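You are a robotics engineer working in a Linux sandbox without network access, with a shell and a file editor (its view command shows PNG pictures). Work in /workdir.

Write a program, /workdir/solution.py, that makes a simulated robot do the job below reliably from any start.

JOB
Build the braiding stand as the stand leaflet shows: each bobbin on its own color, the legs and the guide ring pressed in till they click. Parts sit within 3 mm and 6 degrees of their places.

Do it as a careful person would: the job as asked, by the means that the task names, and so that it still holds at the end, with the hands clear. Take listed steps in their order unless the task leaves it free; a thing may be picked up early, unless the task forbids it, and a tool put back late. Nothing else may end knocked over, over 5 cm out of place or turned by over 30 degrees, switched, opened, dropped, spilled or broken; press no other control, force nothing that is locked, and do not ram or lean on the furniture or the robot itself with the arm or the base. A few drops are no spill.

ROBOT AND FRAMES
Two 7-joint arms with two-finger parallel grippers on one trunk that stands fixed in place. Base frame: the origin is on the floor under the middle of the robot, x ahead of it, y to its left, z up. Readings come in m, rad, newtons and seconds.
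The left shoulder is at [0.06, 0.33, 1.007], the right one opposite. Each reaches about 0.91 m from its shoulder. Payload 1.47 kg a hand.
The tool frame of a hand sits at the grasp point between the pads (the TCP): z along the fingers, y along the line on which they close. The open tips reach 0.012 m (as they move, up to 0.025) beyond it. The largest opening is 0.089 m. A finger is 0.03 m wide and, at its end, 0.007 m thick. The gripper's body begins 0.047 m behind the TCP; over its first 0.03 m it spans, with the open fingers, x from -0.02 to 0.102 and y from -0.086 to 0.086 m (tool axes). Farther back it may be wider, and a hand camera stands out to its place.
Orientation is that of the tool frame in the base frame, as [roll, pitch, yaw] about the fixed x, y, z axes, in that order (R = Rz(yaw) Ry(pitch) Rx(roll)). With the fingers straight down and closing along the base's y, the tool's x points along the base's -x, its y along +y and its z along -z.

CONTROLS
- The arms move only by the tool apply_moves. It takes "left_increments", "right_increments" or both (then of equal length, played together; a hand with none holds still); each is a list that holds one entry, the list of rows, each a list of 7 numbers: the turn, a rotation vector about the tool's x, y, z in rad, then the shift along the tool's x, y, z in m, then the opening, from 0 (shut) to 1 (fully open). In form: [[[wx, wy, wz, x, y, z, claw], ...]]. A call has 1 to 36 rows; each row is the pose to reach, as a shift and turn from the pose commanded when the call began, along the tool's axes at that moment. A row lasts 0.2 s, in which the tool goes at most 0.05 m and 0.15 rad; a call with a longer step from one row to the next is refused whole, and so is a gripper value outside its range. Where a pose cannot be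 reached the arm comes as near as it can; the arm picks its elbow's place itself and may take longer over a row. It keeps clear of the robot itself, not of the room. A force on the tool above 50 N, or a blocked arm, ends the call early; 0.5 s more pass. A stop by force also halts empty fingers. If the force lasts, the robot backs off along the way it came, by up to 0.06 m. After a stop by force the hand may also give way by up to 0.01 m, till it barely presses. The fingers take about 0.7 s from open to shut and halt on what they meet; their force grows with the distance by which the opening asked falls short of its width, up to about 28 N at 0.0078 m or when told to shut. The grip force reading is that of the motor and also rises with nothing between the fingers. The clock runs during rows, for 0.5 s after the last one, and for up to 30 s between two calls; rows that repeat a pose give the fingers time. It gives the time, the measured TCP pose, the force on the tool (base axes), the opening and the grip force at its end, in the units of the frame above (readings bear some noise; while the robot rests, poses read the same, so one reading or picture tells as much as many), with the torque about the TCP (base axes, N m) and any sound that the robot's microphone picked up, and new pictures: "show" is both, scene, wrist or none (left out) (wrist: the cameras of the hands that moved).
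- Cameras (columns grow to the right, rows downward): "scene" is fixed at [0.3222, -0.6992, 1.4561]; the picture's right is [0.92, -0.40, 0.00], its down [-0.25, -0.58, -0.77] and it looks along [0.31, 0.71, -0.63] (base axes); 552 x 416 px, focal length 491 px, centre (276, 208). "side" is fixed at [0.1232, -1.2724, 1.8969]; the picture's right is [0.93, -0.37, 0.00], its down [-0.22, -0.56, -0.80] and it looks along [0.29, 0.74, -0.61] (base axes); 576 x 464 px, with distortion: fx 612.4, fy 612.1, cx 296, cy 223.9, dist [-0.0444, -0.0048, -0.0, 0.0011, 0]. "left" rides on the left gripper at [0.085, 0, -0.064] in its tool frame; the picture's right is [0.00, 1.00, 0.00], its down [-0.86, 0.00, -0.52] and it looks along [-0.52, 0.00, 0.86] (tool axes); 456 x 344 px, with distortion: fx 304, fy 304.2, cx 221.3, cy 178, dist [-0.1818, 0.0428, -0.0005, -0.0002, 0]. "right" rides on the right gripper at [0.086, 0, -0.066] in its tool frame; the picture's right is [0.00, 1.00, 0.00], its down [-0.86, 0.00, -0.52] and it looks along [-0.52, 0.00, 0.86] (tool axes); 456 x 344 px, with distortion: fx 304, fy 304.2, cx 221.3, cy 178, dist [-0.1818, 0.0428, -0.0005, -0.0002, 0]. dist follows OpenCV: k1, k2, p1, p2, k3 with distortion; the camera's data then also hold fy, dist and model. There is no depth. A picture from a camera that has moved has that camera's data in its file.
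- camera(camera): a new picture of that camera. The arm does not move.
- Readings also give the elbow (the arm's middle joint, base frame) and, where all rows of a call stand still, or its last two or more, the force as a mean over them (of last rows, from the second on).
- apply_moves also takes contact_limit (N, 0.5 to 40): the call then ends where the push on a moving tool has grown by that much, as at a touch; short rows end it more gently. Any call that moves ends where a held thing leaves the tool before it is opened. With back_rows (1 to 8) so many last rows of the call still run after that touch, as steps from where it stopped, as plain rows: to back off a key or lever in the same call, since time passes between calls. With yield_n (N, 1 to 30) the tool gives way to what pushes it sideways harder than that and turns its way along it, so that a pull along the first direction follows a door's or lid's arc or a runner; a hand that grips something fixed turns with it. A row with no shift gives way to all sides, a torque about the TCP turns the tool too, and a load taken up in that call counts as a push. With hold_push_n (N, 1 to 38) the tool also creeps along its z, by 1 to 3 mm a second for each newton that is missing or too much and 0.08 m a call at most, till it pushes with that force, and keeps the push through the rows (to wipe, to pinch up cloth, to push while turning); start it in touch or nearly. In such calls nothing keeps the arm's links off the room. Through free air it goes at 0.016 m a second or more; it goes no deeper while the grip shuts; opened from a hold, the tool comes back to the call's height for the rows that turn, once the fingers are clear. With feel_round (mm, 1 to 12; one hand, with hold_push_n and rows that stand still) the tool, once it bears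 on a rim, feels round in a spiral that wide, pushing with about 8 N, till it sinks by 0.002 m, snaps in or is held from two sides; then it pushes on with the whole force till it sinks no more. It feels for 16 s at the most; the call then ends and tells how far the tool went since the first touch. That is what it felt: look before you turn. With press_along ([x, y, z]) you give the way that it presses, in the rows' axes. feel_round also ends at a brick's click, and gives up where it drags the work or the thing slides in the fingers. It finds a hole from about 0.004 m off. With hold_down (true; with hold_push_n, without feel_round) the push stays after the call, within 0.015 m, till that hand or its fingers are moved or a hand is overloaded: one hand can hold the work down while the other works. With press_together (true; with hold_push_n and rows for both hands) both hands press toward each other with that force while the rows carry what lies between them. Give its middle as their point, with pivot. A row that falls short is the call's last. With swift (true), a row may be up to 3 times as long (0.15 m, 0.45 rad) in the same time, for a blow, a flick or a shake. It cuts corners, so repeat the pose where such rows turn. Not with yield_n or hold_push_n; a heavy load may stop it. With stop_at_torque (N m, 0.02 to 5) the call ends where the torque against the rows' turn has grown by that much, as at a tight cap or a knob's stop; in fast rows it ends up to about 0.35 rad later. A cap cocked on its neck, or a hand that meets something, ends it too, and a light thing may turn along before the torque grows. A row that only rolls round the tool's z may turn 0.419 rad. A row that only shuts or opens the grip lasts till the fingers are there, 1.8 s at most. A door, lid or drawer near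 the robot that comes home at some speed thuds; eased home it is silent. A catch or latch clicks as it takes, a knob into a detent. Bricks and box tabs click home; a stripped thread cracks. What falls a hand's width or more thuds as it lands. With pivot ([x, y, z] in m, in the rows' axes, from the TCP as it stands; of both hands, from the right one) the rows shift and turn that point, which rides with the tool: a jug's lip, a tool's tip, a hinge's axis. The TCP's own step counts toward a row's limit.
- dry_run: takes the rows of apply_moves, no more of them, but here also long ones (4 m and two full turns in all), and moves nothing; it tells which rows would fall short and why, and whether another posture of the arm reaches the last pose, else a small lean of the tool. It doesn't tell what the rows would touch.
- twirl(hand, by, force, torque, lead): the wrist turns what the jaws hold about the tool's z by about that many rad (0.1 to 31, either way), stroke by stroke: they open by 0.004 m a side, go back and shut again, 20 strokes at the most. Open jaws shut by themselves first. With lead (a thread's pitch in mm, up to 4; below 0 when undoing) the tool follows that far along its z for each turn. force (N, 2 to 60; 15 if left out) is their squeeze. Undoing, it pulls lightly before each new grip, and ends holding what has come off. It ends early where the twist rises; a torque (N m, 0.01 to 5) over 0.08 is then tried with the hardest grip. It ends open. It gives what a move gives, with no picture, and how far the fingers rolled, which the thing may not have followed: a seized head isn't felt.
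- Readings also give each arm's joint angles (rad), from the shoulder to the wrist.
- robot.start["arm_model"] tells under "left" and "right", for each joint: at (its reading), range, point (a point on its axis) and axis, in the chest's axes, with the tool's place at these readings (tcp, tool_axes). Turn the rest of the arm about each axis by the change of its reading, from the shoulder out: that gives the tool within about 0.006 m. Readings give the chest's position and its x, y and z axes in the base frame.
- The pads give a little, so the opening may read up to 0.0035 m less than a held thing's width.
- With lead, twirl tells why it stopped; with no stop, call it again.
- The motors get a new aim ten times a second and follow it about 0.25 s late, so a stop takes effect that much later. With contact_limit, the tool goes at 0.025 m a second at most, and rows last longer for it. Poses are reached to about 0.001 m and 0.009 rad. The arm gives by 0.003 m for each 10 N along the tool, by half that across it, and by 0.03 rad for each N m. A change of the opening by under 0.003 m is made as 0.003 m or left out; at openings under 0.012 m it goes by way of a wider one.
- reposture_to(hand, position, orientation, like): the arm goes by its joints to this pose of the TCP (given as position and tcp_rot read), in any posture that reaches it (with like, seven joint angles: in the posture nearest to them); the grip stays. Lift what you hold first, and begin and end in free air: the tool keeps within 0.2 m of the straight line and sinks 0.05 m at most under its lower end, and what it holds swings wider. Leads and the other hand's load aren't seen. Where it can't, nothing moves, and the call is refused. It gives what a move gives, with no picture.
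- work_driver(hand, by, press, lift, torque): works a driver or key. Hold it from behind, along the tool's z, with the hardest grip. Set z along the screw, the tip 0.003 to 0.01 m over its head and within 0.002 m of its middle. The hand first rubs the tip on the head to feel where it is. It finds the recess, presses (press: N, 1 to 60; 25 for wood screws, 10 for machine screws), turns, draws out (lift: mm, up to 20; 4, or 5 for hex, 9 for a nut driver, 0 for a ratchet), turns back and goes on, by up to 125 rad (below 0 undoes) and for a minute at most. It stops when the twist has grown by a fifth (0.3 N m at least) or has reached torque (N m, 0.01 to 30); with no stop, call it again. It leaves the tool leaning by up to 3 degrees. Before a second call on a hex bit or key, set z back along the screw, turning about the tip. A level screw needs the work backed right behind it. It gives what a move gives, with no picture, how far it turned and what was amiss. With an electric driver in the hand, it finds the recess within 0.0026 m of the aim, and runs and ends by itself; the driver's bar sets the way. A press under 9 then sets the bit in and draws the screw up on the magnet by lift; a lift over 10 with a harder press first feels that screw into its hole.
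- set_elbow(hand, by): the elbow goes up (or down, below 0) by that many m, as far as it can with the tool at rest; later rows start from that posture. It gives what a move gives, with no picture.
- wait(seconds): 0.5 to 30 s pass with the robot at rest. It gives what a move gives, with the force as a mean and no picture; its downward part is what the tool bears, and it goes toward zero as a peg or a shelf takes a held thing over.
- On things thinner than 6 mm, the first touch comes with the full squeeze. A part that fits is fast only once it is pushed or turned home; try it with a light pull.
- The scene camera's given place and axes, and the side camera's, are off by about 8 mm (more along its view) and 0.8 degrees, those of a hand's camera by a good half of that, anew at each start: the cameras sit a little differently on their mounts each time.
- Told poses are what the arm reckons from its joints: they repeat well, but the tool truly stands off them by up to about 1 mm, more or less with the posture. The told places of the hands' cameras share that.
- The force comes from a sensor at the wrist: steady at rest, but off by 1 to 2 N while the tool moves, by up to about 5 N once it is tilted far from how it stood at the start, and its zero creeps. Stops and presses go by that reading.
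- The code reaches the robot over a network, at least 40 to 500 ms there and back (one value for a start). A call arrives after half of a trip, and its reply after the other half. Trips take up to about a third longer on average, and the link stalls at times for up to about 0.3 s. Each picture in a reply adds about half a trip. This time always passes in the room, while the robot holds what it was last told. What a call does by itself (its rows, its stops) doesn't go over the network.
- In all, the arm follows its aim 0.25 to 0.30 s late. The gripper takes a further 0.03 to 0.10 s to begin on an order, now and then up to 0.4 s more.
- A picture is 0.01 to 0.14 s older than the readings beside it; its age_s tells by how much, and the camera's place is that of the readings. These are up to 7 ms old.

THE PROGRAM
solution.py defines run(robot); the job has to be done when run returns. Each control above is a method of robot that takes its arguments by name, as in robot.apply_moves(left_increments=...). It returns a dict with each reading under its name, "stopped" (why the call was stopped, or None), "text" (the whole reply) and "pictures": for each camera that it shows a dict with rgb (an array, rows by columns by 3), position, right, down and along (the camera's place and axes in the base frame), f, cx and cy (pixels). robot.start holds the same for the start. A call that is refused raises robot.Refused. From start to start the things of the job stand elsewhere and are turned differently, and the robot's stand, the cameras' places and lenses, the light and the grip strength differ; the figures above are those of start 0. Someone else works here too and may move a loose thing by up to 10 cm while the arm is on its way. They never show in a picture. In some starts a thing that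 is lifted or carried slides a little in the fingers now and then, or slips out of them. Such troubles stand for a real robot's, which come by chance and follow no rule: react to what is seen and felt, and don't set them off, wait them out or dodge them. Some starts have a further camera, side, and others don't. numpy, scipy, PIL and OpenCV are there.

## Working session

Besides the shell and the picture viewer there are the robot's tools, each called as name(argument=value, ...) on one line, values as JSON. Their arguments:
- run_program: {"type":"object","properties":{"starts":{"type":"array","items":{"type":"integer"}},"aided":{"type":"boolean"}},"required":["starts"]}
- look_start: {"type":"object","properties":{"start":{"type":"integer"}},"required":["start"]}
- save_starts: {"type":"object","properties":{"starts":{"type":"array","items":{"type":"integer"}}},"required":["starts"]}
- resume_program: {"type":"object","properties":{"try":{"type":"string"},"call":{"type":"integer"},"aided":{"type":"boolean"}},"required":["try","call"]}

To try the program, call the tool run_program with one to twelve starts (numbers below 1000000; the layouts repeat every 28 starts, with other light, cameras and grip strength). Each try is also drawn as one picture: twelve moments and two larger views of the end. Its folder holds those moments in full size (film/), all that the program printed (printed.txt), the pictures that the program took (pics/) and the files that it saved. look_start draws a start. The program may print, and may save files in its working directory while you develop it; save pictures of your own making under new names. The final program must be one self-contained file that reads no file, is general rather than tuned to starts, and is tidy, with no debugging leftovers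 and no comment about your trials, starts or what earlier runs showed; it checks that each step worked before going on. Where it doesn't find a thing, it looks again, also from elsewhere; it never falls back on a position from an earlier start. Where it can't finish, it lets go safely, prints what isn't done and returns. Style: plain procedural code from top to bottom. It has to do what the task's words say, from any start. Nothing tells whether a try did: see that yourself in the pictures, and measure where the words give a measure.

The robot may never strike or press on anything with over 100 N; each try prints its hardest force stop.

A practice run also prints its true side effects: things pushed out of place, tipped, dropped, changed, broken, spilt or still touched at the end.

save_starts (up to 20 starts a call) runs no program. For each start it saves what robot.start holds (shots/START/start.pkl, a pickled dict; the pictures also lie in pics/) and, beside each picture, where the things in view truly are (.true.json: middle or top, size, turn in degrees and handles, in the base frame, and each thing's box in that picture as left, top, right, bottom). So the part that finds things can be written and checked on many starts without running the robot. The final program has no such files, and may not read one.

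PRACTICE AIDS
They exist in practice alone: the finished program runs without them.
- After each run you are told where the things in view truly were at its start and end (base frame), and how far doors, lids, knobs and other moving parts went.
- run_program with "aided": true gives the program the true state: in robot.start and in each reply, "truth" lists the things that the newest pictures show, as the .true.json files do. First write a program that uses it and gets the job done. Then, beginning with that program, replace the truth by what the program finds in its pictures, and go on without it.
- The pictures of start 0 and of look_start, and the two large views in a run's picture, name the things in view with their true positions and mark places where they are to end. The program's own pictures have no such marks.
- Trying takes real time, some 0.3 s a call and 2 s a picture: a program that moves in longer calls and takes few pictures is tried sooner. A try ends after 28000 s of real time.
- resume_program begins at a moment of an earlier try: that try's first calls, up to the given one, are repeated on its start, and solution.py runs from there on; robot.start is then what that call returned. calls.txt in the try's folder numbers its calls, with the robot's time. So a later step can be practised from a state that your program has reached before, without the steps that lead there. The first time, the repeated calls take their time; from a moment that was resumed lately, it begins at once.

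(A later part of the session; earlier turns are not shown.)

```bash
cd /workdir && sed -n 830,1230p solution.py
```

```text
    foot, wall = np.maximum(places.max(0)[:2] + (0.028, 0.016), (0.155, WALL_Y))
    other = parking_pose(HANDS[hand == 'left'])[:3, 3]
    solids = fixture_solids(stand) + [
        cylinder(pose(other), 0.11, -0.4, 0.5),
        box(stand @ pose((0.25, 0, TABLE_Z - 0.1)), (0.5, 1, 0.1)),
        box(stand @ pose((0, wall + 0.1, 0)), (1, 0.1, 1)),
        box(stand @ pose((foot, 0, TABLE_Z), (0, 0.52, 0)) @ pose((0.1, 0, 0.12)), (0.1, 1, 0.22))]
    return solids + [cylinder(frame, radius_of(name), -height_of(name) / 2, height_of(name) / 2)
                     for name, frame in job['parts'].items() if name not in without]


def held_balls(name, grasp):
    """Balls that cover a held part, in the tool's frame; grasp is the part's pose in that frame."""
    radius, half = radius_of(name), height_of(name) / 2
    size = min(radius, half)
    rim = circle(0, 0, 0, radius - size)[::2, :2] if radius > size else np.zeros((1, 2))
    points = [(x, y, z) for x, y in rim for z in np.linspace(size - half, half - size, int(half / size + 0.9))]
    return np.c_[moved(grasp, points), np.full(len(points), size)]


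def gaps(job, hand, tools, balls, solids):
    """For each pose, the free space around each ball and around the wrist."""
    points = np.concatenate([moved(tools, balls[:, :3]), wrist_of(job, hand, tools)[..., None, :]], -2)
    return distance_to(solids, points) - np.append(balls[:, 3], 0.075)


def between(start, end, pace=0.04):
    """Poses on the straight way from one pose to another."""
    way = inverse(start) @ end
    count = int(max(norm(way[:3, 3]) / pace, norm(turn_of(way)) / 0.14)) + 1
    return [start @ pose(share * way[:3, 3], share * turn_of(way)) for share in np.arange(1, count + 1) / count]


def move(job, hand, end):
    """Goes straight to a pose through free air."""
    for _ in range(5):
        poses = between(job['aim'][hand], end)
        stop = send(job, hand, poses[:20])
        if stop and (job['held'] or 'left the tool' not in stop):  # a part that was only pressed on may leave
            raise Setback(stop)
        lag = inverse(end) @ measured(job, hand)
        if norm(lag[:3, 3]) < 0.003 and norm(turn_of(lag)) < 0.02:
            return
    raise Setback('the %s arm fell short of a pose' % hand)


def reposture(job, hand, tool, joints):
    """Goes by the joints to a pose, in the posture nearest to those angles. Tells whether the arm could."""
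    try:
        job['reading'] = job['robot'].reposture_to(
            hand=hand, position=tool[:3, 3].tolist(), like=(job['signs'][hand] * joints).tolist(),
            orientation=Rotation.from_matrix(tool[:3, :3]).as_euler('xyz').tolist())
    except job['robot'].Refused:
        return False
    job['aim'][hand] = measured(job, hand)
    if job['reading']['stopped']:
        raise Setback(job['reading']['stopped'])
    return True


def swing(job, hand, end):
    """Turns all joints evenly to a pose, which keeps the elbow up and the wrist off its limits."""
    first, last = joints_of(job, hand), posture_for(job, hand, end)
    count = int(np.abs((last - first) / (1, 1.3, 1, 1.3, 1.3, 1, 2.5)).max()) + 1
    done, stride, whole = 0, 4, 4 * count
    while done < whole:
        joints = first + (last - first) * (done + stride) / whole
        tool = end if done + stride == whole else tool_at(job, hand, joints)
        if not reposture(job, hand, tool, joints):
            if stride > 1:
                stride //= 2
                continue
            move(job, hand, tool)
        done += stride


def route_cost(job, hand, corners, balls, solids):
    """What speaks against rising from the first corner to the second, swinging to the third and sinking to the last."""
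    postures = posture_for(job, hand, corners)
    first, last = postures[1] + joints_of(job, hand) - postures[0], postures[2]
    swung = [tool_at(job, hand, joints) for joints in np.linspace(first, last, int(norm(last - first) / 0.06) + 2)]
    straight = [corners[0], *between(*corners[:2], 0.012), corners[2], *between(*corners[2:], 0.012)]
    close, wide = (gaps(job, hand, np.array(poses), balls, solids).min(1) for poses in (straight, swung))
    if close.min() < min(0.004, close[0] - 0.002, close[-1] - 0.002) or wide.min() < 0.008:
        return np.inf
    return np.exp(-close / 0.006).sum() + np.exp((0.014 - wide) / 0.006).sum()


def travel(job, hand, goal):
    """Goes up, across and down to a pose, no higher than it takes to stay well clear of everything."""
    start, (name, grasp) = job['aim'][hand], job['held'] or (None, None)
    way = inverse(start) @ goal
    if norm(way[:3, 3]) > 0.012 or norm(turn_of(way)) > 0.1:
        balls = hand_balls(opening_of(job, hand))
        balls = np.vstack([balls, held_balls(name, grasp)]) if name else balls
        solids, least, best = obstacles(job, hand, [name]), np.inf, None
        asides = 0.04 * np.array([(0, 0, 0), (1, 0, 0), (-1, 0, 0), (0, 1, 0), (0, -1, 0)])
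        for aside, lift, spare in itertools.product(asides, np.arange(0, 0.27, 0.03), (0.002, 0.04, 0.09)):
            height, cost = max(start[2, 3], goal[2, 3]) + lift, 25 * norm(aside) + 12 * lift + 5 * spare
            above = [shifted(end, (height - end[2, 3]) * UP + aside) for end in (start, goal)]
            above = [within_reach(job, hand, corner, spare) for corner in above]
            if cost < least:
                cost += route_cost(job, hand, np.array([start, *above, goal]), balls, solids)
            if cost < least:
                least, best = cost, above
        if best is None:
            raise Setback('no free way for the %s hand' % hand)
        if norm((best[0] - start)[:3, 3]) > 0.004:
            move(job, hand, best[0])
        swing(job, hand, best[1])
    move(job, hand, goal)


def set_fingers(job, hand, opening):
    job['claw'][hand] = opening
    send(job, hand, [job['aim'][hand]], loaded=True)


def photograph(job, hand):
    """A new view from a hand's camera."""
    view = make_view(job['robot'].camera(camera=hand)['pictures'][hand])
    view.update(camera=view['told'] @ job['mount'][hand], board=job['board'][hand],
                fingers=finger_solids(measured(job, hand), opening_of(job, hand)))
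    return view


# ---------------------------------------------------------------- looking around

def parking_pose(hand):
    return shifted(hand_pose(0, 0.2), (0.38, 0.31 if hand == 'left' else -0.38, 1.09))


def unfold(job):
    """Takes the arms into the resting posture: elbow up, wrist in the middle of its range."""
    waiting = list(HANDS)
    for hand in HANDS * 2:
        if hand in waiting and reposture(job, hand, parking_pose(hand), posture_for(job, hand, parking_pose(hand))):
            waiting.remove(hand)
    for hand in waiting:
        swing(job, hand, parking_pose(hand))


def gaze(job, hand, target, heading, tilt, distance):
    """The tool's pose with which its camera looks at a point from that far, or the nearest in reach."""
    tool = hand_pose(heading, tilt)
    lens = np.array([0.085, 0, -0.064]) + distance * np.array([-0.516, 0, 0.857])
    return within_reach(job, hand, shifted(tool, target - tool[:3, :3] @ lens), 0.01)


def set_stand(job, stand):
    """Takes a better estimate of the stand's frame; all that was placed against the former one goes along."""
    change = stand @ inverse(job['stand'])
    job['parts'] = {name: change @ frame for name, frame in job['parts'].items()}
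    for view in job['views']:
        view['camera'] = change @ view['camera']
    job['stand'] = job['stands'][job['hand']] = stand


def use_hand(job, hand):
    """Parks the other hand, so that this one has the table to itself, and takes up this hand's reckoning."""
    if hand != job['hand']:
        travel(job, job['hand'], parking_pose(job['hand']))
        job['hand'] = hand
        set_stand(job, job['stands'][hand])


def find_base(job):
    """A first estimate of the stand's frame, from the start's pictures or else from a sweep over the table."""
    pictures = job['robot'].start['pictures']
    views = [make_view(pictures[camera]) for camera in HANDS if camera in pictures]
    sweep = [(hand, x, side * y) for x, y in ((0.62, 0.0), (0.6, 0.25), (0.8, 0.1), (0.45, 0.1))
             for hand, side in zip(HANDS, (1, -1))]
    while True:
        for view in views:
            stand = spot_base(view)
            if stand is not None:
                return stand
        if not sweep:
            raise Setback('the base was not found')
        hand, x, y = sweep.pop(0)
        swing(job, hand, gaze(job, hand, np.array([x, y, 0.76]), 0, 0.5, 0.42))
        views = [photograph(job, hand)]
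        swing(job, hand, parking_pose(hand))


def survey_poses(job, hand):
    """Views that together cover this hand's half of the table; the last three circle the base.

    Once a part has been searched for in vain, further ones take in the table's outskirts.
    """
    side = 1 if hand == 'left' else -1
    away = job['stand'][:3, 3] - job['shoulder'][hand]
    outward = np.arctan2(away[1], away[0])
    views = [(-0.09, 0.31, 0, 0.42, 0.40), (-0.04, 0.29, side * 1.4, 0.15, 0.34), (0.07, 0.27, 0, 0.62, 0.38),
             (-0.10, 0.08, 0, 0.42, 0.37),
             (0, 0, outward + side * 1.1, 0.25, 0.29), (0.04, 0, outward, 0.55, 0.31),
             (0, 0, outward - side * 0.9, 0.25, 0.29)]
    if job['searches']:
        tilt = 0.2 * job['searches']
        views = [(-0.12, 0.52, side * 1.4, tilt + 0.2, 0.36), (0.08, 0.52, side * 0.7, tilt + 0.4, 0.38),
                 (0.17, 0.3, side * 0.3, tilt + 0.5, 0.36), (0.17, 0.1, 0, tilt + 0.5, 0.38),
                 (-0.14, 0.15, -side * 1.2, tilt - 0.2, 0.3)] + views
    return [gaze(job, hand, job['stand'][:3, 3] + (x, side * y, -0.015), *rest) for x, y, *rest in views]


def survey(job, hand):
    """Takes one hand's views of the table."""
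    use_hand(job, hand)
    views = []
    for tool in survey_poses(job, hand):
        try:
            travel(job, hand, tool)
        except Setback as setback:
            print('a view was left out:', setback)
        views.append(photograph(job, hand))
    return views


def calibrate(job, hand, views):
    """Finds how this hand's camera sits on its mount, and where the base is, from views all round the base."""
    spotted = [(view, spot_base(view)) for view in views]
    spotted = [(view, stand) for view, stand in spotted if stand is not None]
    if len(spotted) < 2:
        raise Setback('the %s camera did not see the base often enough' % hand)
    stand = pose(np.median([stand[:3, 3] for _, stand in spotted], 0), turn_of(spotted[0][1])[2] * UP)

    def in_camera(change, view):
        return inverse(view['told'] @ pose(change[:3], change[3:6])) @ stand @ pose(change[6:9], change[9] * UP)

    spread = [0.004] * 3 + [0.008] * 3 + [0.01] * 3 + [0.02]
    change, shares = align('base', [view for view, _ in spotted], in_camera, spread, [], (12, 8, 5, 3, 2, 2))
    if np.median(shares) < 0.5:
        raise Setback('the %s camera could not be calibrated' % hand)
    job['mount'][hand] = pose(change[:3], change[3:6])
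    for view in views:
        view['camera'] = view['told'] @ job['mount'][hand]
    return stand @ pose(change[6:9], change[9] * UP)


def blockers_of(job, without=()):
    """What may hide a part from a camera: the base, the rack and the other parts."""
    return fixture_solids(job['stand'])[1:3] + [solid for name, frame in job['parts'].items() if name not in without
                                                for solid in part_solids(name, frame)]


def refit_stand(job, views, blockers, spread):
    """Corrects the stand's frame by the spots and sockets in view. Tells whether they matched."""
    stand, shares = fit('base', job['stand'], views, (spread, spread, spread / 3, 0, 0, 3 * spread), blockers)
    if max(shares) > 0.45:
        set_stand(job, stand)
    return max(shares) > 0.45


def take_stock(job):
    """Looks the table over with both hands and finds every part that is not yet built in."""
    job['views'] = []
    for hand in sorted(HANDS, key=lambda hand: hand != job['hand']):
        views = survey(job, hand)
        if not job['board'][hand] or not refit_stand(job, views[-3:], blockers_of(job)[2:], 0.005):
            set_stand(job, calibrate(job, hand, views))
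        job['board'][hand].update(colour=board_colour(views, job['stand']), height=job['stand'][2, 3] + BOARD_Z)
        job['views'] += views
    for name in [name for name in job['parts'] if name not in job['done']]:
        frame, blockers, merit = job['parts'][name], blockers_of(job, [name]), 0.0
        views = views_of(frame[:3, 3], job['views'], blockers)
        if views and (is_seated(job, name) or name in LEGS + ['top'] and is_plumb(frame)):
            merit, job['parts'][name] = judge(name, frame, views, blockers, STANDING)
        elif views and name in LEGS:
            merit, job['parts'][name] = judge_again(name, frame, views, blockers, name in job['unsure'])
        if merit < (LEAST_MERIT if is_seated(job, name) else GOOD_MERIT):
            del job['parts'][name]
    missing = [name for name in SEATS if name not in job['parts']]
    job['unsure'].update(missing)
    job['parts'].update(find_parts(missing, job['views'], job['stand'], job['parts']))


def new_job(robot):
    """The state of the work: what the robot was last told, what it knows of the table, and what is done."""
    job = {'robot': robot, 'reading': robot.start,
           'hand': 'left',  # the hand at work; the other one is parked
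           'held': None,  # the part in that hand, and its pose in the tool's frame
           'way out': None,  # where that hand draws back to after a setback
           'clicked': False,  # whether a click was heard since the last grasp
           'parts': {}, 'views': [],  # each part's pose, and the pictures of the last survey
           'unsure': set(),  # the parts whose ends are told apart by sight alone
           'searches': 0,  # how many surveys in a row missed the wanted part
           'trying': [], 'failed': [],  # the grasp under way, and those that failed in this step
           'done': [], 'doubts': [],  # the parts that are built in, and what could not be confirmed
           'aim': {}, 'claw': {}, 'mount': {}, 'board': {}, 'shoulder': {}, 'signs': {}}  # by hand
    for hand in HANDS:
        model = robot.start['arm_model'][hand]
        job['aim'][hand], job['claw'][hand] = measured(job, hand), FULL_OPENING
        job['mount'][hand], job['board'][hand] = np.eye(4), {}
        job['shoulder'][hand] = np.add(robot.start['chest position'], model['point'][0])
        job['signs'][hand] = np.resize([np.sign(model['axis'][0][2]), 1], 7)
    return job


def get_ready(job):
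    """Brings the arms into their working posture and finds the base; the rack and the rails go with it."""
    unfold(job)
    job['stand'] = find_base(job)
    job['stands'] = {hand: job['stand'] for hand in HANDS}
    job['parts'] = {name: job['stand'] @ pose(place) for name, place in zip(LEGS + ['top'], RACK_PLACES + [TOP_PLACE])}


# ---------------------------------------------------------------- planning

def spins():
    """Turns about a part's axis, in steps of 5 degrees."""
    return np.array([pose(turn=angle * UP) for angle in np.radians(np.arange(0, 360, 5))])


def standoff(job, hand, tools):
    """The poses from which the hand comes to these, and to which it draws back."""
    return within_reach(job, hand, tools @ pose((0, 0, -STANDOFF)), 0.003)


def grasps_for(name, width, side, height):
    """The ways to pinch a point of a part, as poses of the tool in the part's frame, and how poor a hold each gives."""
    part, tip, tools, costs = PARTS[name], tip_reach(width), [], []
    line = [(0, 0, z) for radius, low, high, _ in part['stack'] if 2 * radius > width - 0.003
            for z in np.arange(low + 0.0005, high, 0.001)]
    leans = np.radians(np.arange(-90, 91, 10) if part['flips'] else np.arange(-170, 181, 10))
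    ways = (itertools.product(np.radians([0, -4, 4, -8, 8]), [0], (side, -side)) if side else
            itertools.product(leans, (-0.007, 0, 0.007), [0]))
    solids, balls = part_solids(name, np.eye(4)), hand_balls(width + 0.003)
    for (lean, shift, side), depth in itertools.product(ways, (0.001, 0.003, 0.0045, 0.008, 0.012, 0.0155)):
        tool = pose((0, side, height)) @ hand_pose(0, lean) @ pose((shift, 0, depth - tip))
        across, _, along = moved(inverse(tool), line).T
        covered = ((np.abs(across) < 0.0125) & (along < tip - 0.002) & (along > tip - 0.035)).sum()
        clear = side or (distance_to(solids, moved(tool, balls[:, :3] + 0.002 * UP)) > balls[:, 3]).all()
        if covered > 3 and clear and (lean or not shift):
            tools.append(tool)
            costs.append(6 / covered + 25 * abs(shift) + depth + 50 * abs(side * lean) + 1.5 * (width < 0.01))
    return np.array(tools), np.array(costs)


def grips_of(name, for_seat):
    """Widths, each with its grasps and their costs. Only to set a part down will other grips than its first do."""
    grips = [(grip[0], *grasps_for(name, *grip)) for grip in PARTS[name]['grips'][:1 if for_seat else None]]
    if not for_seat and PARTS[name]['flips'] and name != 'top':
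        width, ways = height_of(name), list(itertools.product((0, -0.17, 0.17), (0, -0.008, 0.008), (0.005, 0, -0.004)))
        on_faces = [pose(turn=(np.pi / 2 + skew, 0, 0)) @ pose((shift, 0, depth - tip_reach(width)))
                    for skew, shift, depth in ways]
        costs = [0.6 + 8 * abs(skew) + 60 * abs(shift) - 40 * depth for skew, shift, depth in ways]
        grips.append((width, np.array(on_faces), np.array(costs)))
    return grips


def pose_costs(job, hand, tools, name, frame, width, rise):
    """What speaks against each pose for taking or leaving a part that is at frame; inf rules a pose out.

    The open hand comes and goes along its fingers; closed to the width, it rises or sinks by rise.
    """
    shape, tools = tools.shape[:-2], tools.reshape(-1, 4, 4)
    raised, back = shifted(tools, rise * UP), standoff(job, hand, tools)
    halfway = (tools + back) / 2
    tilt, across = np.arccos(np.clip(-tools[:, 2, 2], -1, 1)), np.abs(tools[:, 1, 3] - job['shoulder'][hand][1])
    spare = np.min([reach_left(job, hand, poses) for poses in (tools, raised)], 0)
    joints = np.abs(posture_for(job, hand, np.array([tools, back])))
    (fold, roll, _, turn), bend = joints.max(0).T[3:], joints.min(0)[:, 5]
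    costs = (tilt ** 2 + 0.02 * turn ** 2 + 0.5 * (turn / 2.6) ** 6 + 0.7 * np.exp(-spare / 0.015)
             + 0.7 * expit((0.35 - bend) / 0.05) + 3 * expit((across - 0.54) / 0.02))
    costs[(tilt > 1.1) | (spare < 0.002) | (fold > 2.9) | (roll > 2) | (bend < 0.25) | (turn > 2.8)] = np.inf
    solids = obstacles(job, hand, [name])
    upright = solids[len(FIXTURES):]
    own = [] if name == 'top' else part_solids(name, frame)
    for poses, opening, things, scale in (
            (tools, width, solids, 0.0015), (tools, width + ROOM, solids, 0.0015),
            (tools, width + ROOM, upright, 0.003), (halfway, width + ROOM, solids + own, 0.003),
            (back, width + ROOM, solids + own, 0.005), (raised, width, solids, 0.005)):
        live = np.flatnonzero(np.isfinite(costs))
        free = gaps(job, hand, poses[live], hand_balls(opening), things).min(1)
        costs[live] += np.where(free < 0.001, np.inf, np.exp(-np.maximum(free, 0) / scale))
    return costs.reshape(shape)


def leaving_costs(job, hand, name, target, tools, width):
    """What speaks against leaving a part at a target with each of these poses of the tool in the part's frame."""
    part = PARTS[name]
    rests = {300 * slack: shifted(target, (part.get('proud', 0) + slack) * UP) for slack in (0, part.get('slack', 0))}
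    return np.min([pose_costs(job, hand, rest @ tools, name, rest, width, part['entry'] + HOVER) + cost
                   for cost, rest in rests.items()], 0)


def plan(job, hand, name, targets=None):
    """The best way for a hand to bring a part to its seat, or else to one of some targets, each with its own cost.

    Gives the way's cost, the width to close on, the part's pose and the tool's as it is taken, and the part's pose
    as it is left.
    """
    step, best = 18 if name == 'top' and not targets else 1, (np.inf, None, None, None, None)
    ends = [job['parts'][name]] + [job['parts'][name] @ FLIP] * PARTS[name]['flips']
    for width, grasps, hold in grips_of(name, not targets):
        tools, takings = spins()[:, None] @ grasps, []
        for frame in ends:
            wrist_turns = 3 - np.einsum('...ij,ij', (frame @ tools)[..., :3, :3], job['aim'][hand][:3, :3])
            takings.append(pose_costs(job, hand, frame @ tools, name, frame, width, 0.03) + 0.04 * wrist_turns + hold)
            for failed in [tool for user, tool in job['failed'] if user == hand]:
                takings[-1] += 0.5 + 1.5 * np.exp(-(((frame @ tools - failed) * (3, 3, 3, 70)) ** 2).sum((-1, -2)))
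```

```bash
cd /workdir && sed -n 1230,1624p solution.py
```

```text
                takings[-1] += 0.5 + 1.5 * np.exp(-(((frame @ tools - failed) * (3, 3, 3, 70)) ** 2).sum((-1, -2)))
        usable = np.isfinite(takings).any((0, 1))
        if not usable.any():
            continue
        tools, takings = tools[:, usable], np.array(takings)[..., usable]
        for target, cost in targets or [(seat_of(job, name), 0)]:
            if cost + takings.min() < best[0]:
                places = leaving_costs(job, hand, name, target, tools, width).reshape(-1, step, usable.sum())
                costs = cost + takings + np.tile(places.min(0), (len(places), 1))
                end, spin, grasp = np.unravel_index(costs.argmin(), costs.shape)
                turn = places[:, spin % step, grasp].argmin() * step + spin % step - spin
                if costs.min() < best[0]:
                    best = costs.min(), width, ends[end], ends[end] @ tools[spin, grasp], target @ spins()[turn]
    return best


def seat_of(job, name):
    return job['stand'] @ pose(SEATS[name])


def is_seated(job, name):
    """Whether a part was last seen in its seat, the right way up."""
    frame = job['parts'][name]
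    upright = is_plumb(frame) and (frame[2, 2] > 0 or PARTS[name]['flips'])
    return upright and norm((frame - seat_of(job, name))[:3, 3]) < 0.006


def free_patches(job, name, wanted):
    """Places on the board with room for a part and the fingers: well apart, near both hands, off the wanted part."""
    size, count = max(radius_of(name), height_of(name) / 2), 8 if name == 'top' else 4 if name in LEGS else 2
    grid = np.mgrid[-1:1:28j, -1:1:56j].reshape(2, -1).T * (BOARD_HALF - 0.03) + BOARD_MIDDLE
    points = moved(job['stand'], np.c_[grid, np.full(len(grid), BOARD_Z + 0.01)])
    others = [solid for other, frame in job['parts'].items() if other != name for solid in part_solids(other, frame)]
    room = distance_to(fixture_solids(job['stand'])[1:] + others, points) - size
    far = np.max([norm(points - job['shoulder'][hand]) for hand in HANDS], 0)
    in_the_way = (norm(points - job['parts'][wanted][:3, 3]) < NEIGHBOURHOOD + 0.03) & (name != wanted)
    costs, patches = far + np.exp(-room / 0.015) + 100 * in_the_way, []
    while len(patches) < count and (not patches or costs.min() < 1.4):
        patches.append(points[costs.argmin()])
        costs[norm(points - patches[-1]) < 0.4 / count] = np.inf
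    return patches


def resting_pose(job, name, frame, place):
    """A part's pose where, turned like frame, it rests at a place."""
    frame = shifted(frame, -frame[:3, 3])
    return shifted(frame, (*place[:2], resting_heights(name, frame, place[None], job['stand'])[0]))


def rests_for(job, name, wanted):
    """The poses in which a part may be set down to be grasped anew, each with the cost of going on from there.

    It stands upright, leans so little that it rights itself, or lies on its side.
    """
    def onward(frame):
        later = {**job, 'failed': [], 'parts': {**job['parts'], name: frame}}
        return 2 + min(10, *(plan(later, hand, name)[0] for hand in HANDS))

    rests = []
    for place in free_patches(job, name, wanted) + [*moved(job['stand'], [TOP_PLACE])] * (name == 'top'):
        standing = None if name in LEGS else onward(resting_pose(job, name, np.eye(4), place))
        for tilt, cost in PARTS[name]['rests'].items():
            for heading in np.arange(8 if tilt else 1) * np.pi / 4:
                frame = resting_pose(job, name, pose(turn=heading * UP) @ pose(turn=(0, tilt, 0)), place)
                rests.append((frame, cost + (onward(frame) if name in LEGS else standing)))
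    return sorted(rests, key=lambda rest: rest[1])


def choose(job, wanted):
    """The next move toward building a part in: the part to take, the hand, and the rests to set it down on.

    The rests are None where the wanted part can go straight to its seat. Where it cannot be grasped at all,
    its nearest neighbour is cleared away.
    """
    away = {name: norm((frame - job['parts'][wanted])[:3, 3]) for name, frame in job['parts'].items()
            if name == wanted or name not in job['done'] + ['top']}
    options = [(plan(job, hand, wanted)[0], wanted, hand, None) for hand in HANDS]
    for name in sorted((name for name in away if away[name] < NEIGHBOURHOOD), key=away.get):
        if min(option[0] for option in options) > 5:
            rests = rests_for(job, name, wanted)
            options += [(plan(job, hand, name, rests)[0], name, hand, rests) for hand in HANDS]
        cost, *choice = min(options, key=lambda option: option[0])
        if cost < np.inf:
            return choice
    raise Setback('no grasp was found')


# ---------------------------------------------------------------- handling

def feel_to(job, hand, end, pace=0.004):
    """Goes slowly to a pose and stops at a touch. Gives how far short it ended."""
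    for _ in range(3):
        poses = between(job['aim'][hand], end, pace)
        if send(job, hand, poses[:30], contact_limit=4) or len(poses) <= 30:
            break
    return norm((measured(job, hand) - end)[:3, 3])


def bear_down(job, hand, zero, force, depth):
    """Presses straight down, up to a click, that force or that depth, and then takes the load off.

    The arm gives sideways under load, so each step steers against the drift and the side force.
    """
    start, aim = measured(job, hand), job['aim'][hand]
    for _ in range(30):
        load, now = force_on(job, hand) - zero, measured(job, hand)
        if job['clicked'] or load[2] > force or now[2, 3] < start[2, 3] - depth:
            break
        step = 0.7 * (start - now)[:3, 3] + 0.0003 * load
        step[2] = -min(0.0035, 0.0015 + (force - load[2]) / 3000)
        ahead = shifted(job['aim'][hand], step) @ pose(turn=0.7 * turn_of(inverse(now) @ start))
        if send(job, hand, [ahead] * 2, loaded=True):
            break
    back = shifted(aim, (measured(job, hand) - start)[2, 3] * UP)
    send(job, hand, between(job['aim'][hand], back, 0.008), loaded=True)


def feel_round(job, hand, zero):
    """Lets the hand, which bears on a rim, feel for the hole in a spiral and sink into it. Ends without load."""
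    aim = job['aim'][hand]
    send(job, hand, [aim] * 2, hold_push_n=9, feel_round=4, press_along=(-aim[2, :3]).tolist())
    load = force_on(job, hand) - zero
    if norm(load) > 3:
        send(job, hand, [shifted(job['aim'][hand], 0.012 * load / max(norm(load), 20))] * 2, loaded=True)
    job['aim'][hand] = measured(job, hand)


def look_again(job, hand, name):
    """Renews a part's pose with a close picture, and checks that it is still where the survey showed it."""
    frame, close, blockers = job['parts'][name], photograph(job, hand), blockers_of(job, [name])
    views, waiting = [close] + job['views'], name in LEGS + ['top'] and is_plumb(frame)
    if not waiting:
        merit, tumbled = judge_again(name, frame, views, blockers, name in job['unsure'])
        is_small = name not in LEGS + ['top']
        resting = search_near(name, frame[:3, 3], views, job['stand'], blockers) if is_small else (0.0, None)
        frame = resting[1] if resting[0] > max(merit - 0.06, 0) else tumbled
        if 0.1 < abs(frame[2, 2]) < 0.99 and name != 'top':
            frame = polish(name, frame, views, blockers)
    merit, seen = judge(name, frame, [close], blockers, STANDING)
    if merit < LEAST_MERIT - 0.1 or norm((seen - frame)[:3, 3]) > 0.005:
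        job['trying'] = []
        raise Setback('it is no longer where it was seen')
    job['parts'][name] = seen if waiting else frame


def holds(job, hand):
    return abs(opening_of(job, hand) - job['width'] + 0.001) < 0.004


def check_hold(job, hand):
    if not holds(job, hand):
        raise Setback('the fingers stand at %.1f mm' % (1000 * opening_of(job, hand)))


def pick_up(job, hand, name, rests):
    """Takes a part and lifts it, bound for its seat or else for one of the rests. Gives the pose to leave it in."""
    for looked in (False, True):
        cost, width, frame, tool, goal = plan(job, hand, name, rests)
        if cost == np.inf:
            raise Setback('no grasp was found')
        job['trying'], job['width'] = [(hand, tool)], width
        set_fingers(job, hand, width + ROOM)
        travel(job, hand, standoff(job, hand, tool))
        if not looked:
            look_again(job, hand, name)
    job['way out'] = job['aim'][hand]
    if feel_to(job, hand, tool) > 0.004:
        raise Setback('the fingers touched something on their way to it')
    set_fingers(job, hand, 0)
    check_hold(job, hand)
    lag = (inverse(tool) @ measured(job, hand))[:3, 3] * (1, 0, 1)  # the fingers centre the part along y
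    job['held'], job['clicked'] = (name, shifted(inverse(tool) @ frame, -lag)), False
    job['origin'], job['way out'] = inverse(job['stand']) @ frame, None
    move(job, hand, shifted(measured(job, hand), 0.03 * UP))
    check_hold(job, hand)
    return goal


def look_in_hand(job, hand, grasp, doubt):
    """Takes a picture from which it corrects both how the part sits in the fingers and where the stand is.

    A part that has slid or swung far from the given grasp must match better by doubt to be believed.
    """
    name, view, tool = job['held'][0], photograph(job, hand), measured(job, hand)
    pinch = pose((0, 0, tip_reach(job['width']) - 0.008))
    size = np.array([radius_of(name), radius_of(name), height_of(name) / 2])
    roll, twist = (0.01, 0.04) if name == 'top' else (0.004, 0.004)  # the top rolls on the finger in its bore

    def slid(change):
        return pinch @ pose(change[:3] + (aside, 0, slide), change[3:6] + (0, swing, 0)) @ inverse(pinch) @ grasp

    def in_camera(change, view):  # the last two unknowns allow for chamfered edges
        return inverse(view['camera']) @ tool @ slid(change) @ np.diag([*(1 + change[[6, 6, 7]] / size), 1])

    results, highest = [(0.3 - doubt, grasp)], 0.0
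    for aside in (0, -0.004, 0.004):
        for slide, swing in itertools.product((0, -0.003, 0.003, 0.006, 0.009), SWINGS):
            spread = (0.0015 + 0.01 * abs(swing), 0.0007, 0.002 if slide else 0.0007,
                      roll, 0.015 + min(abs(swing), 0.06), twist, 0.0003, 0.0003)
            change, (share,) = align(name, [view], in_camera, spread, [], (5, 3, 2, 2))
            if share > 0.25:
                merit = merit_of(name, tool @ slid(change), [view], [], share)
                results.append((merit - doubt * bool(aside or slide or swing), slid(change)))
                highest = max(highest, merit)
        if not aside and highest > 0.5:
            break
    job['held'] = name, best_of(results)[1]
    refit_stand(job, [view], blockers_of(job, [name])[2:] + part_solids(name, tool @ job['held'][1]), 0.0015)


def thread_on(job, hand, goal, entry, attempt):
    """Lowers the held part onto its pin or into its socket, which begins at entry above the goal.

    Where it meets the rim, it lifts and tries again a little to the side. Squat parts also feel their way
    round on the rim; a leg or the top would turn in the fingers. Tells whether it went down and came to bear.
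    """
    name, grasp = job['held']
    tool, rim, zero = goal @ inverse(grasp), entry, force_on(job, hand)

    def gap():
        return (measured(job, hand) - tool)[2, 3]

    for count in range(6):
        angle, radius = 2.4 * count + attempt, (0.0007 + 0.0002 * attempt) * np.sqrt(count)
        aside = radius * np.array([np.cos(angle), np.sin(angle), 0])
        move(job, hand, shifted(tool, aside + (rim + 0.0035) * UP))
        if feel_to(job, hand, shifted(tool, aside - 0.007 * UP), 0.0025) < 0.0015:
            return False
        if gap() < rim - 0.0035 and (gap() > 0.002 or name in LEGS):
            bear_down(job, hand, zero, 15 if name in LEGS else 6, gap() + 0.004)
        for _ in range(2 * (count % 4 == 0 and name not in LEGS + ['top'])):
            if gap() > entry / 2:
                feel_round(job, hand, zero)
        if gap() < entry / 2:
            return norm((measured(job, hand) - tool)[:2, 3]) < 0.007
        rim = max(gap(), entry - 0.002)
    return False


def let_go(job, hand, frame):
    """Opens the fingers, leaves the part at frame and draws back."""
    name = job['held'][0]
    set_fingers(job, hand, job['width'] + ROOM)
    job['parts'][name], job['held'] = frame, None
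    move(job, hand, standoff(job, hand, measured(job, hand)))


def put_down(job, hand, goal):
    """Leaves the held part standing or lying free."""
    name, grasp = job['held']
    travel(job, hand, shifted(goal @ inverse(grasp), 0.025 * UP))
    feel_to(job, hand, shifted(goal @ inverse(grasp), -0.004 * UP))
    rights_itself = goal[2, 2] > 0.8
    let_go(job, hand, resting_pose(job, name, np.eye(4), goal[:3, 3]) if rights_itself else goal)


def insert(job, hand, on_stand, entry):
    """Brings the held part onto a pin or into a socket, at a pose in the stand's frame, and leaves it there."""
    name, grasp = job['held']

    def hover():
        return shifted(job['stand'] @ on_stand @ inverse(job['held'][1]), (entry + HOVER) * UP)

    travel(job, hand, hover())
    for attempt, doubt in enumerate((0.13, 0.02, 0, 0.13, 0.02) if name in LEGS + ['top'] else (0.25, 0, 1)):
        check_hold(job, hand)
        look_in_hand(job, hand, grasp, doubt)
        move(job, hand, hover())
        if thread_on(job, hand, job['stand'] @ on_stand, entry, attempt):
            let_go(job, hand, job['stand'] @ on_stand)
            return
        move(job, hand, hover())
    raise Setback('it did not go into its seat')


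def press_home(job, hand, name):
    """Presses a part down with the fingertips till it clicks: a leg on its shoulder, the ring on its flange."""
    seat, is_leg = seat_of(job, name), name in LEGS
    opening, height = (0.007, 0.058) if is_leg else (0.038, 0.0105)
    tools = []
    for lean in np.radians(np.arange(-30, 31, 5)):
        edge = (0, 0, -0.007 * np.tan(abs(lean))) if is_leg else (0.012 * np.sign(lean), 0, 0)
        tools.append(pose((0, 0, height + PARTS[name]['proud'] + 0.004)) @ hand_pose(0, lean)
                     @ pose(edge - tip_reach(opening) * UP))
    tools = (seat @ spins()[:, None] @ np.array(tools)).reshape(-1, 4, 4)
    costs = pose_costs(job, hand, tools, name, seat, opening, 0.01) + 8 * (1 + tools[:, 2, 2])
    if costs.min() == np.inf:
        raise Setback('no way to press it was found')
    tool = tools[costs.argmin()]
    set_fingers(job, hand, opening + ROOM * is_leg)
    travel(job, hand, (tool + standoff(job, hand, tool)) / 2)
    job['way out'] = standoff(job, hand, tool)
    feel_to(job, hand, tool)
    zero = force_on(job, hand)
    if is_leg:
        set_fingers(job, hand, 0)
        if abs(opening_of(job, hand) - THICK_TENON) < 0.001:
            job['parts'][name], job['clicked'] = seat @ FLIP, False
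            job['unsure'].discard(name)
            raise Setback('it stands upside down')
    feel_to(job, hand, shifted(measured(job, hand), -0.012 * UP))
    bear_down(job, hand, zero, 42, 0.008)
    set_fingers(job, hand, opening + ROOM * is_leg)
    move(job, hand, job['way out'])
    job['way out'] = None


def in_seat(job, name, views):
    """Whether the pictures show a part in its seat."""
    seat = seat_of(job, name)
    merit, frame = judge(name, seat, views, blockers_of(job, [name]), STANDING)
    return merit > 0.3 and norm((frame - seat)[:3, 3]) < 0.005


# ---------------------------------------------------------------- the job

def build_in(job, name):
    """Does one step of the leaflet, or else moves the part or its neighbour so that it can be grasped better."""
    job['searches'] = 0 if name in job['parts'] else job['searches'] + 1
    if name not in job['parts']:
        raise Setback('it was not found')
    if not is_seated(job, name):
        part, hand, rests = choose(job, name)
        use_hand(job, hand)
        goal = pick_up(job, hand, part, rests)
        if rests:
            put_down(job, hand, goal)
            job['trying'], job['failed'] = [], []
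            take_stock(job)
            return
        insert(job, hand, inverse(job['stand']) @ goal, PARTS[name]['entry'])
        if not in_seat(job, name, [photograph(job, hand)]):
            raise Setback('the picture does not show it in its seat')
    if 'proud' in PARTS[name]:
        for _ in range(3):
            if not job['clicked']:
                press_home(job, job['hand'], name)
        if not job['clicked']:
            job['doubts'].append('no click was heard from the ' + name)
    job['done'].append(name)
    job['trying'], job['failed'], job['clicked'] = [], [], False


def free_hand(job):
    """After a setback: puts what the hand still holds back where it came from, and draws the hand clear."""
    hand, tried, job['trying'] = job['hand'], job['trying'], []
    if not job['held'] or holds(job, hand):  # a slip does not speak against the grasp
        job['failed'] += tried
    if job['held'] and holds(job, hand):
        name, origin = job['held'][0], job['origin']
        try:
            if name in LEGS and is_plumb(origin):
                insert(job, hand, origin, 0.0145)
            else:
                put_down(job, hand, job['stand'] @ origin)
        except Setback as setback:
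            print('the %s could not be put back: %s' % (name, setback))
            feel_to(job, hand, shifted(job['aim'][hand], -0.3 * UP))
            let_go(job, hand, measured(job, hand) @ job['held'][1])
    job['held'] = None
    set_fingers(job, hand, min(opening_of(job, hand) + ROOM * (job['claw'][hand] == 0), FULL_OPENING))
    way_out, job['way out'] = job['way out'], None
    if way_out is not None:
        move(job, hand, way_out)


def run(robot):
    """Takes the leaflet's steps in order. After a setback it frees the hand, looks the table over and tries again."""
    job, setbacks, lost = new_job(robot), 0, True
    try:
        get_ready(job)
    except Setback as setback:
        print('not done: nothing was built, as', setback)
        return
    for name in SEATS:
        for _ in range(14):
            if name in job['done'] or setbacks > 20 or job['searches'] > 2:
                break
            try:
                if lost:
                    take_stock(job)
                    lost = False
                build_in(job, name)
            except (Setback, robot.Refused) as setback:
                print('%s: %s' % (name, setback))
                setbacks, lost = setbacks + 1, True
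                with contextlib.suppress(Setback, robot.Refused):
                    free_hand(job)
        if name not in job['done']:
            print('not done:', ', '.join(name for name in SEATS if name not in job['done']))
            break
    with contextlib.suppress(Setback, robot.Refused):
        travel(job, job['hand'], parking_pose(job['hand']))
    for doubt in job['doubts']:
        print('not confirmed:', doubt)
```

```bash
cd /workdir && md5sum solution.py && cp solution.py final_032.py && rm -rf src_032 && cp -r src src_032 && grep -n "truth\|open(\|pickle\|imwrite\|start 0\|debug" solution.py
```

```text
b64d46b6b734bfed585d5847c3472853  solution.py
```

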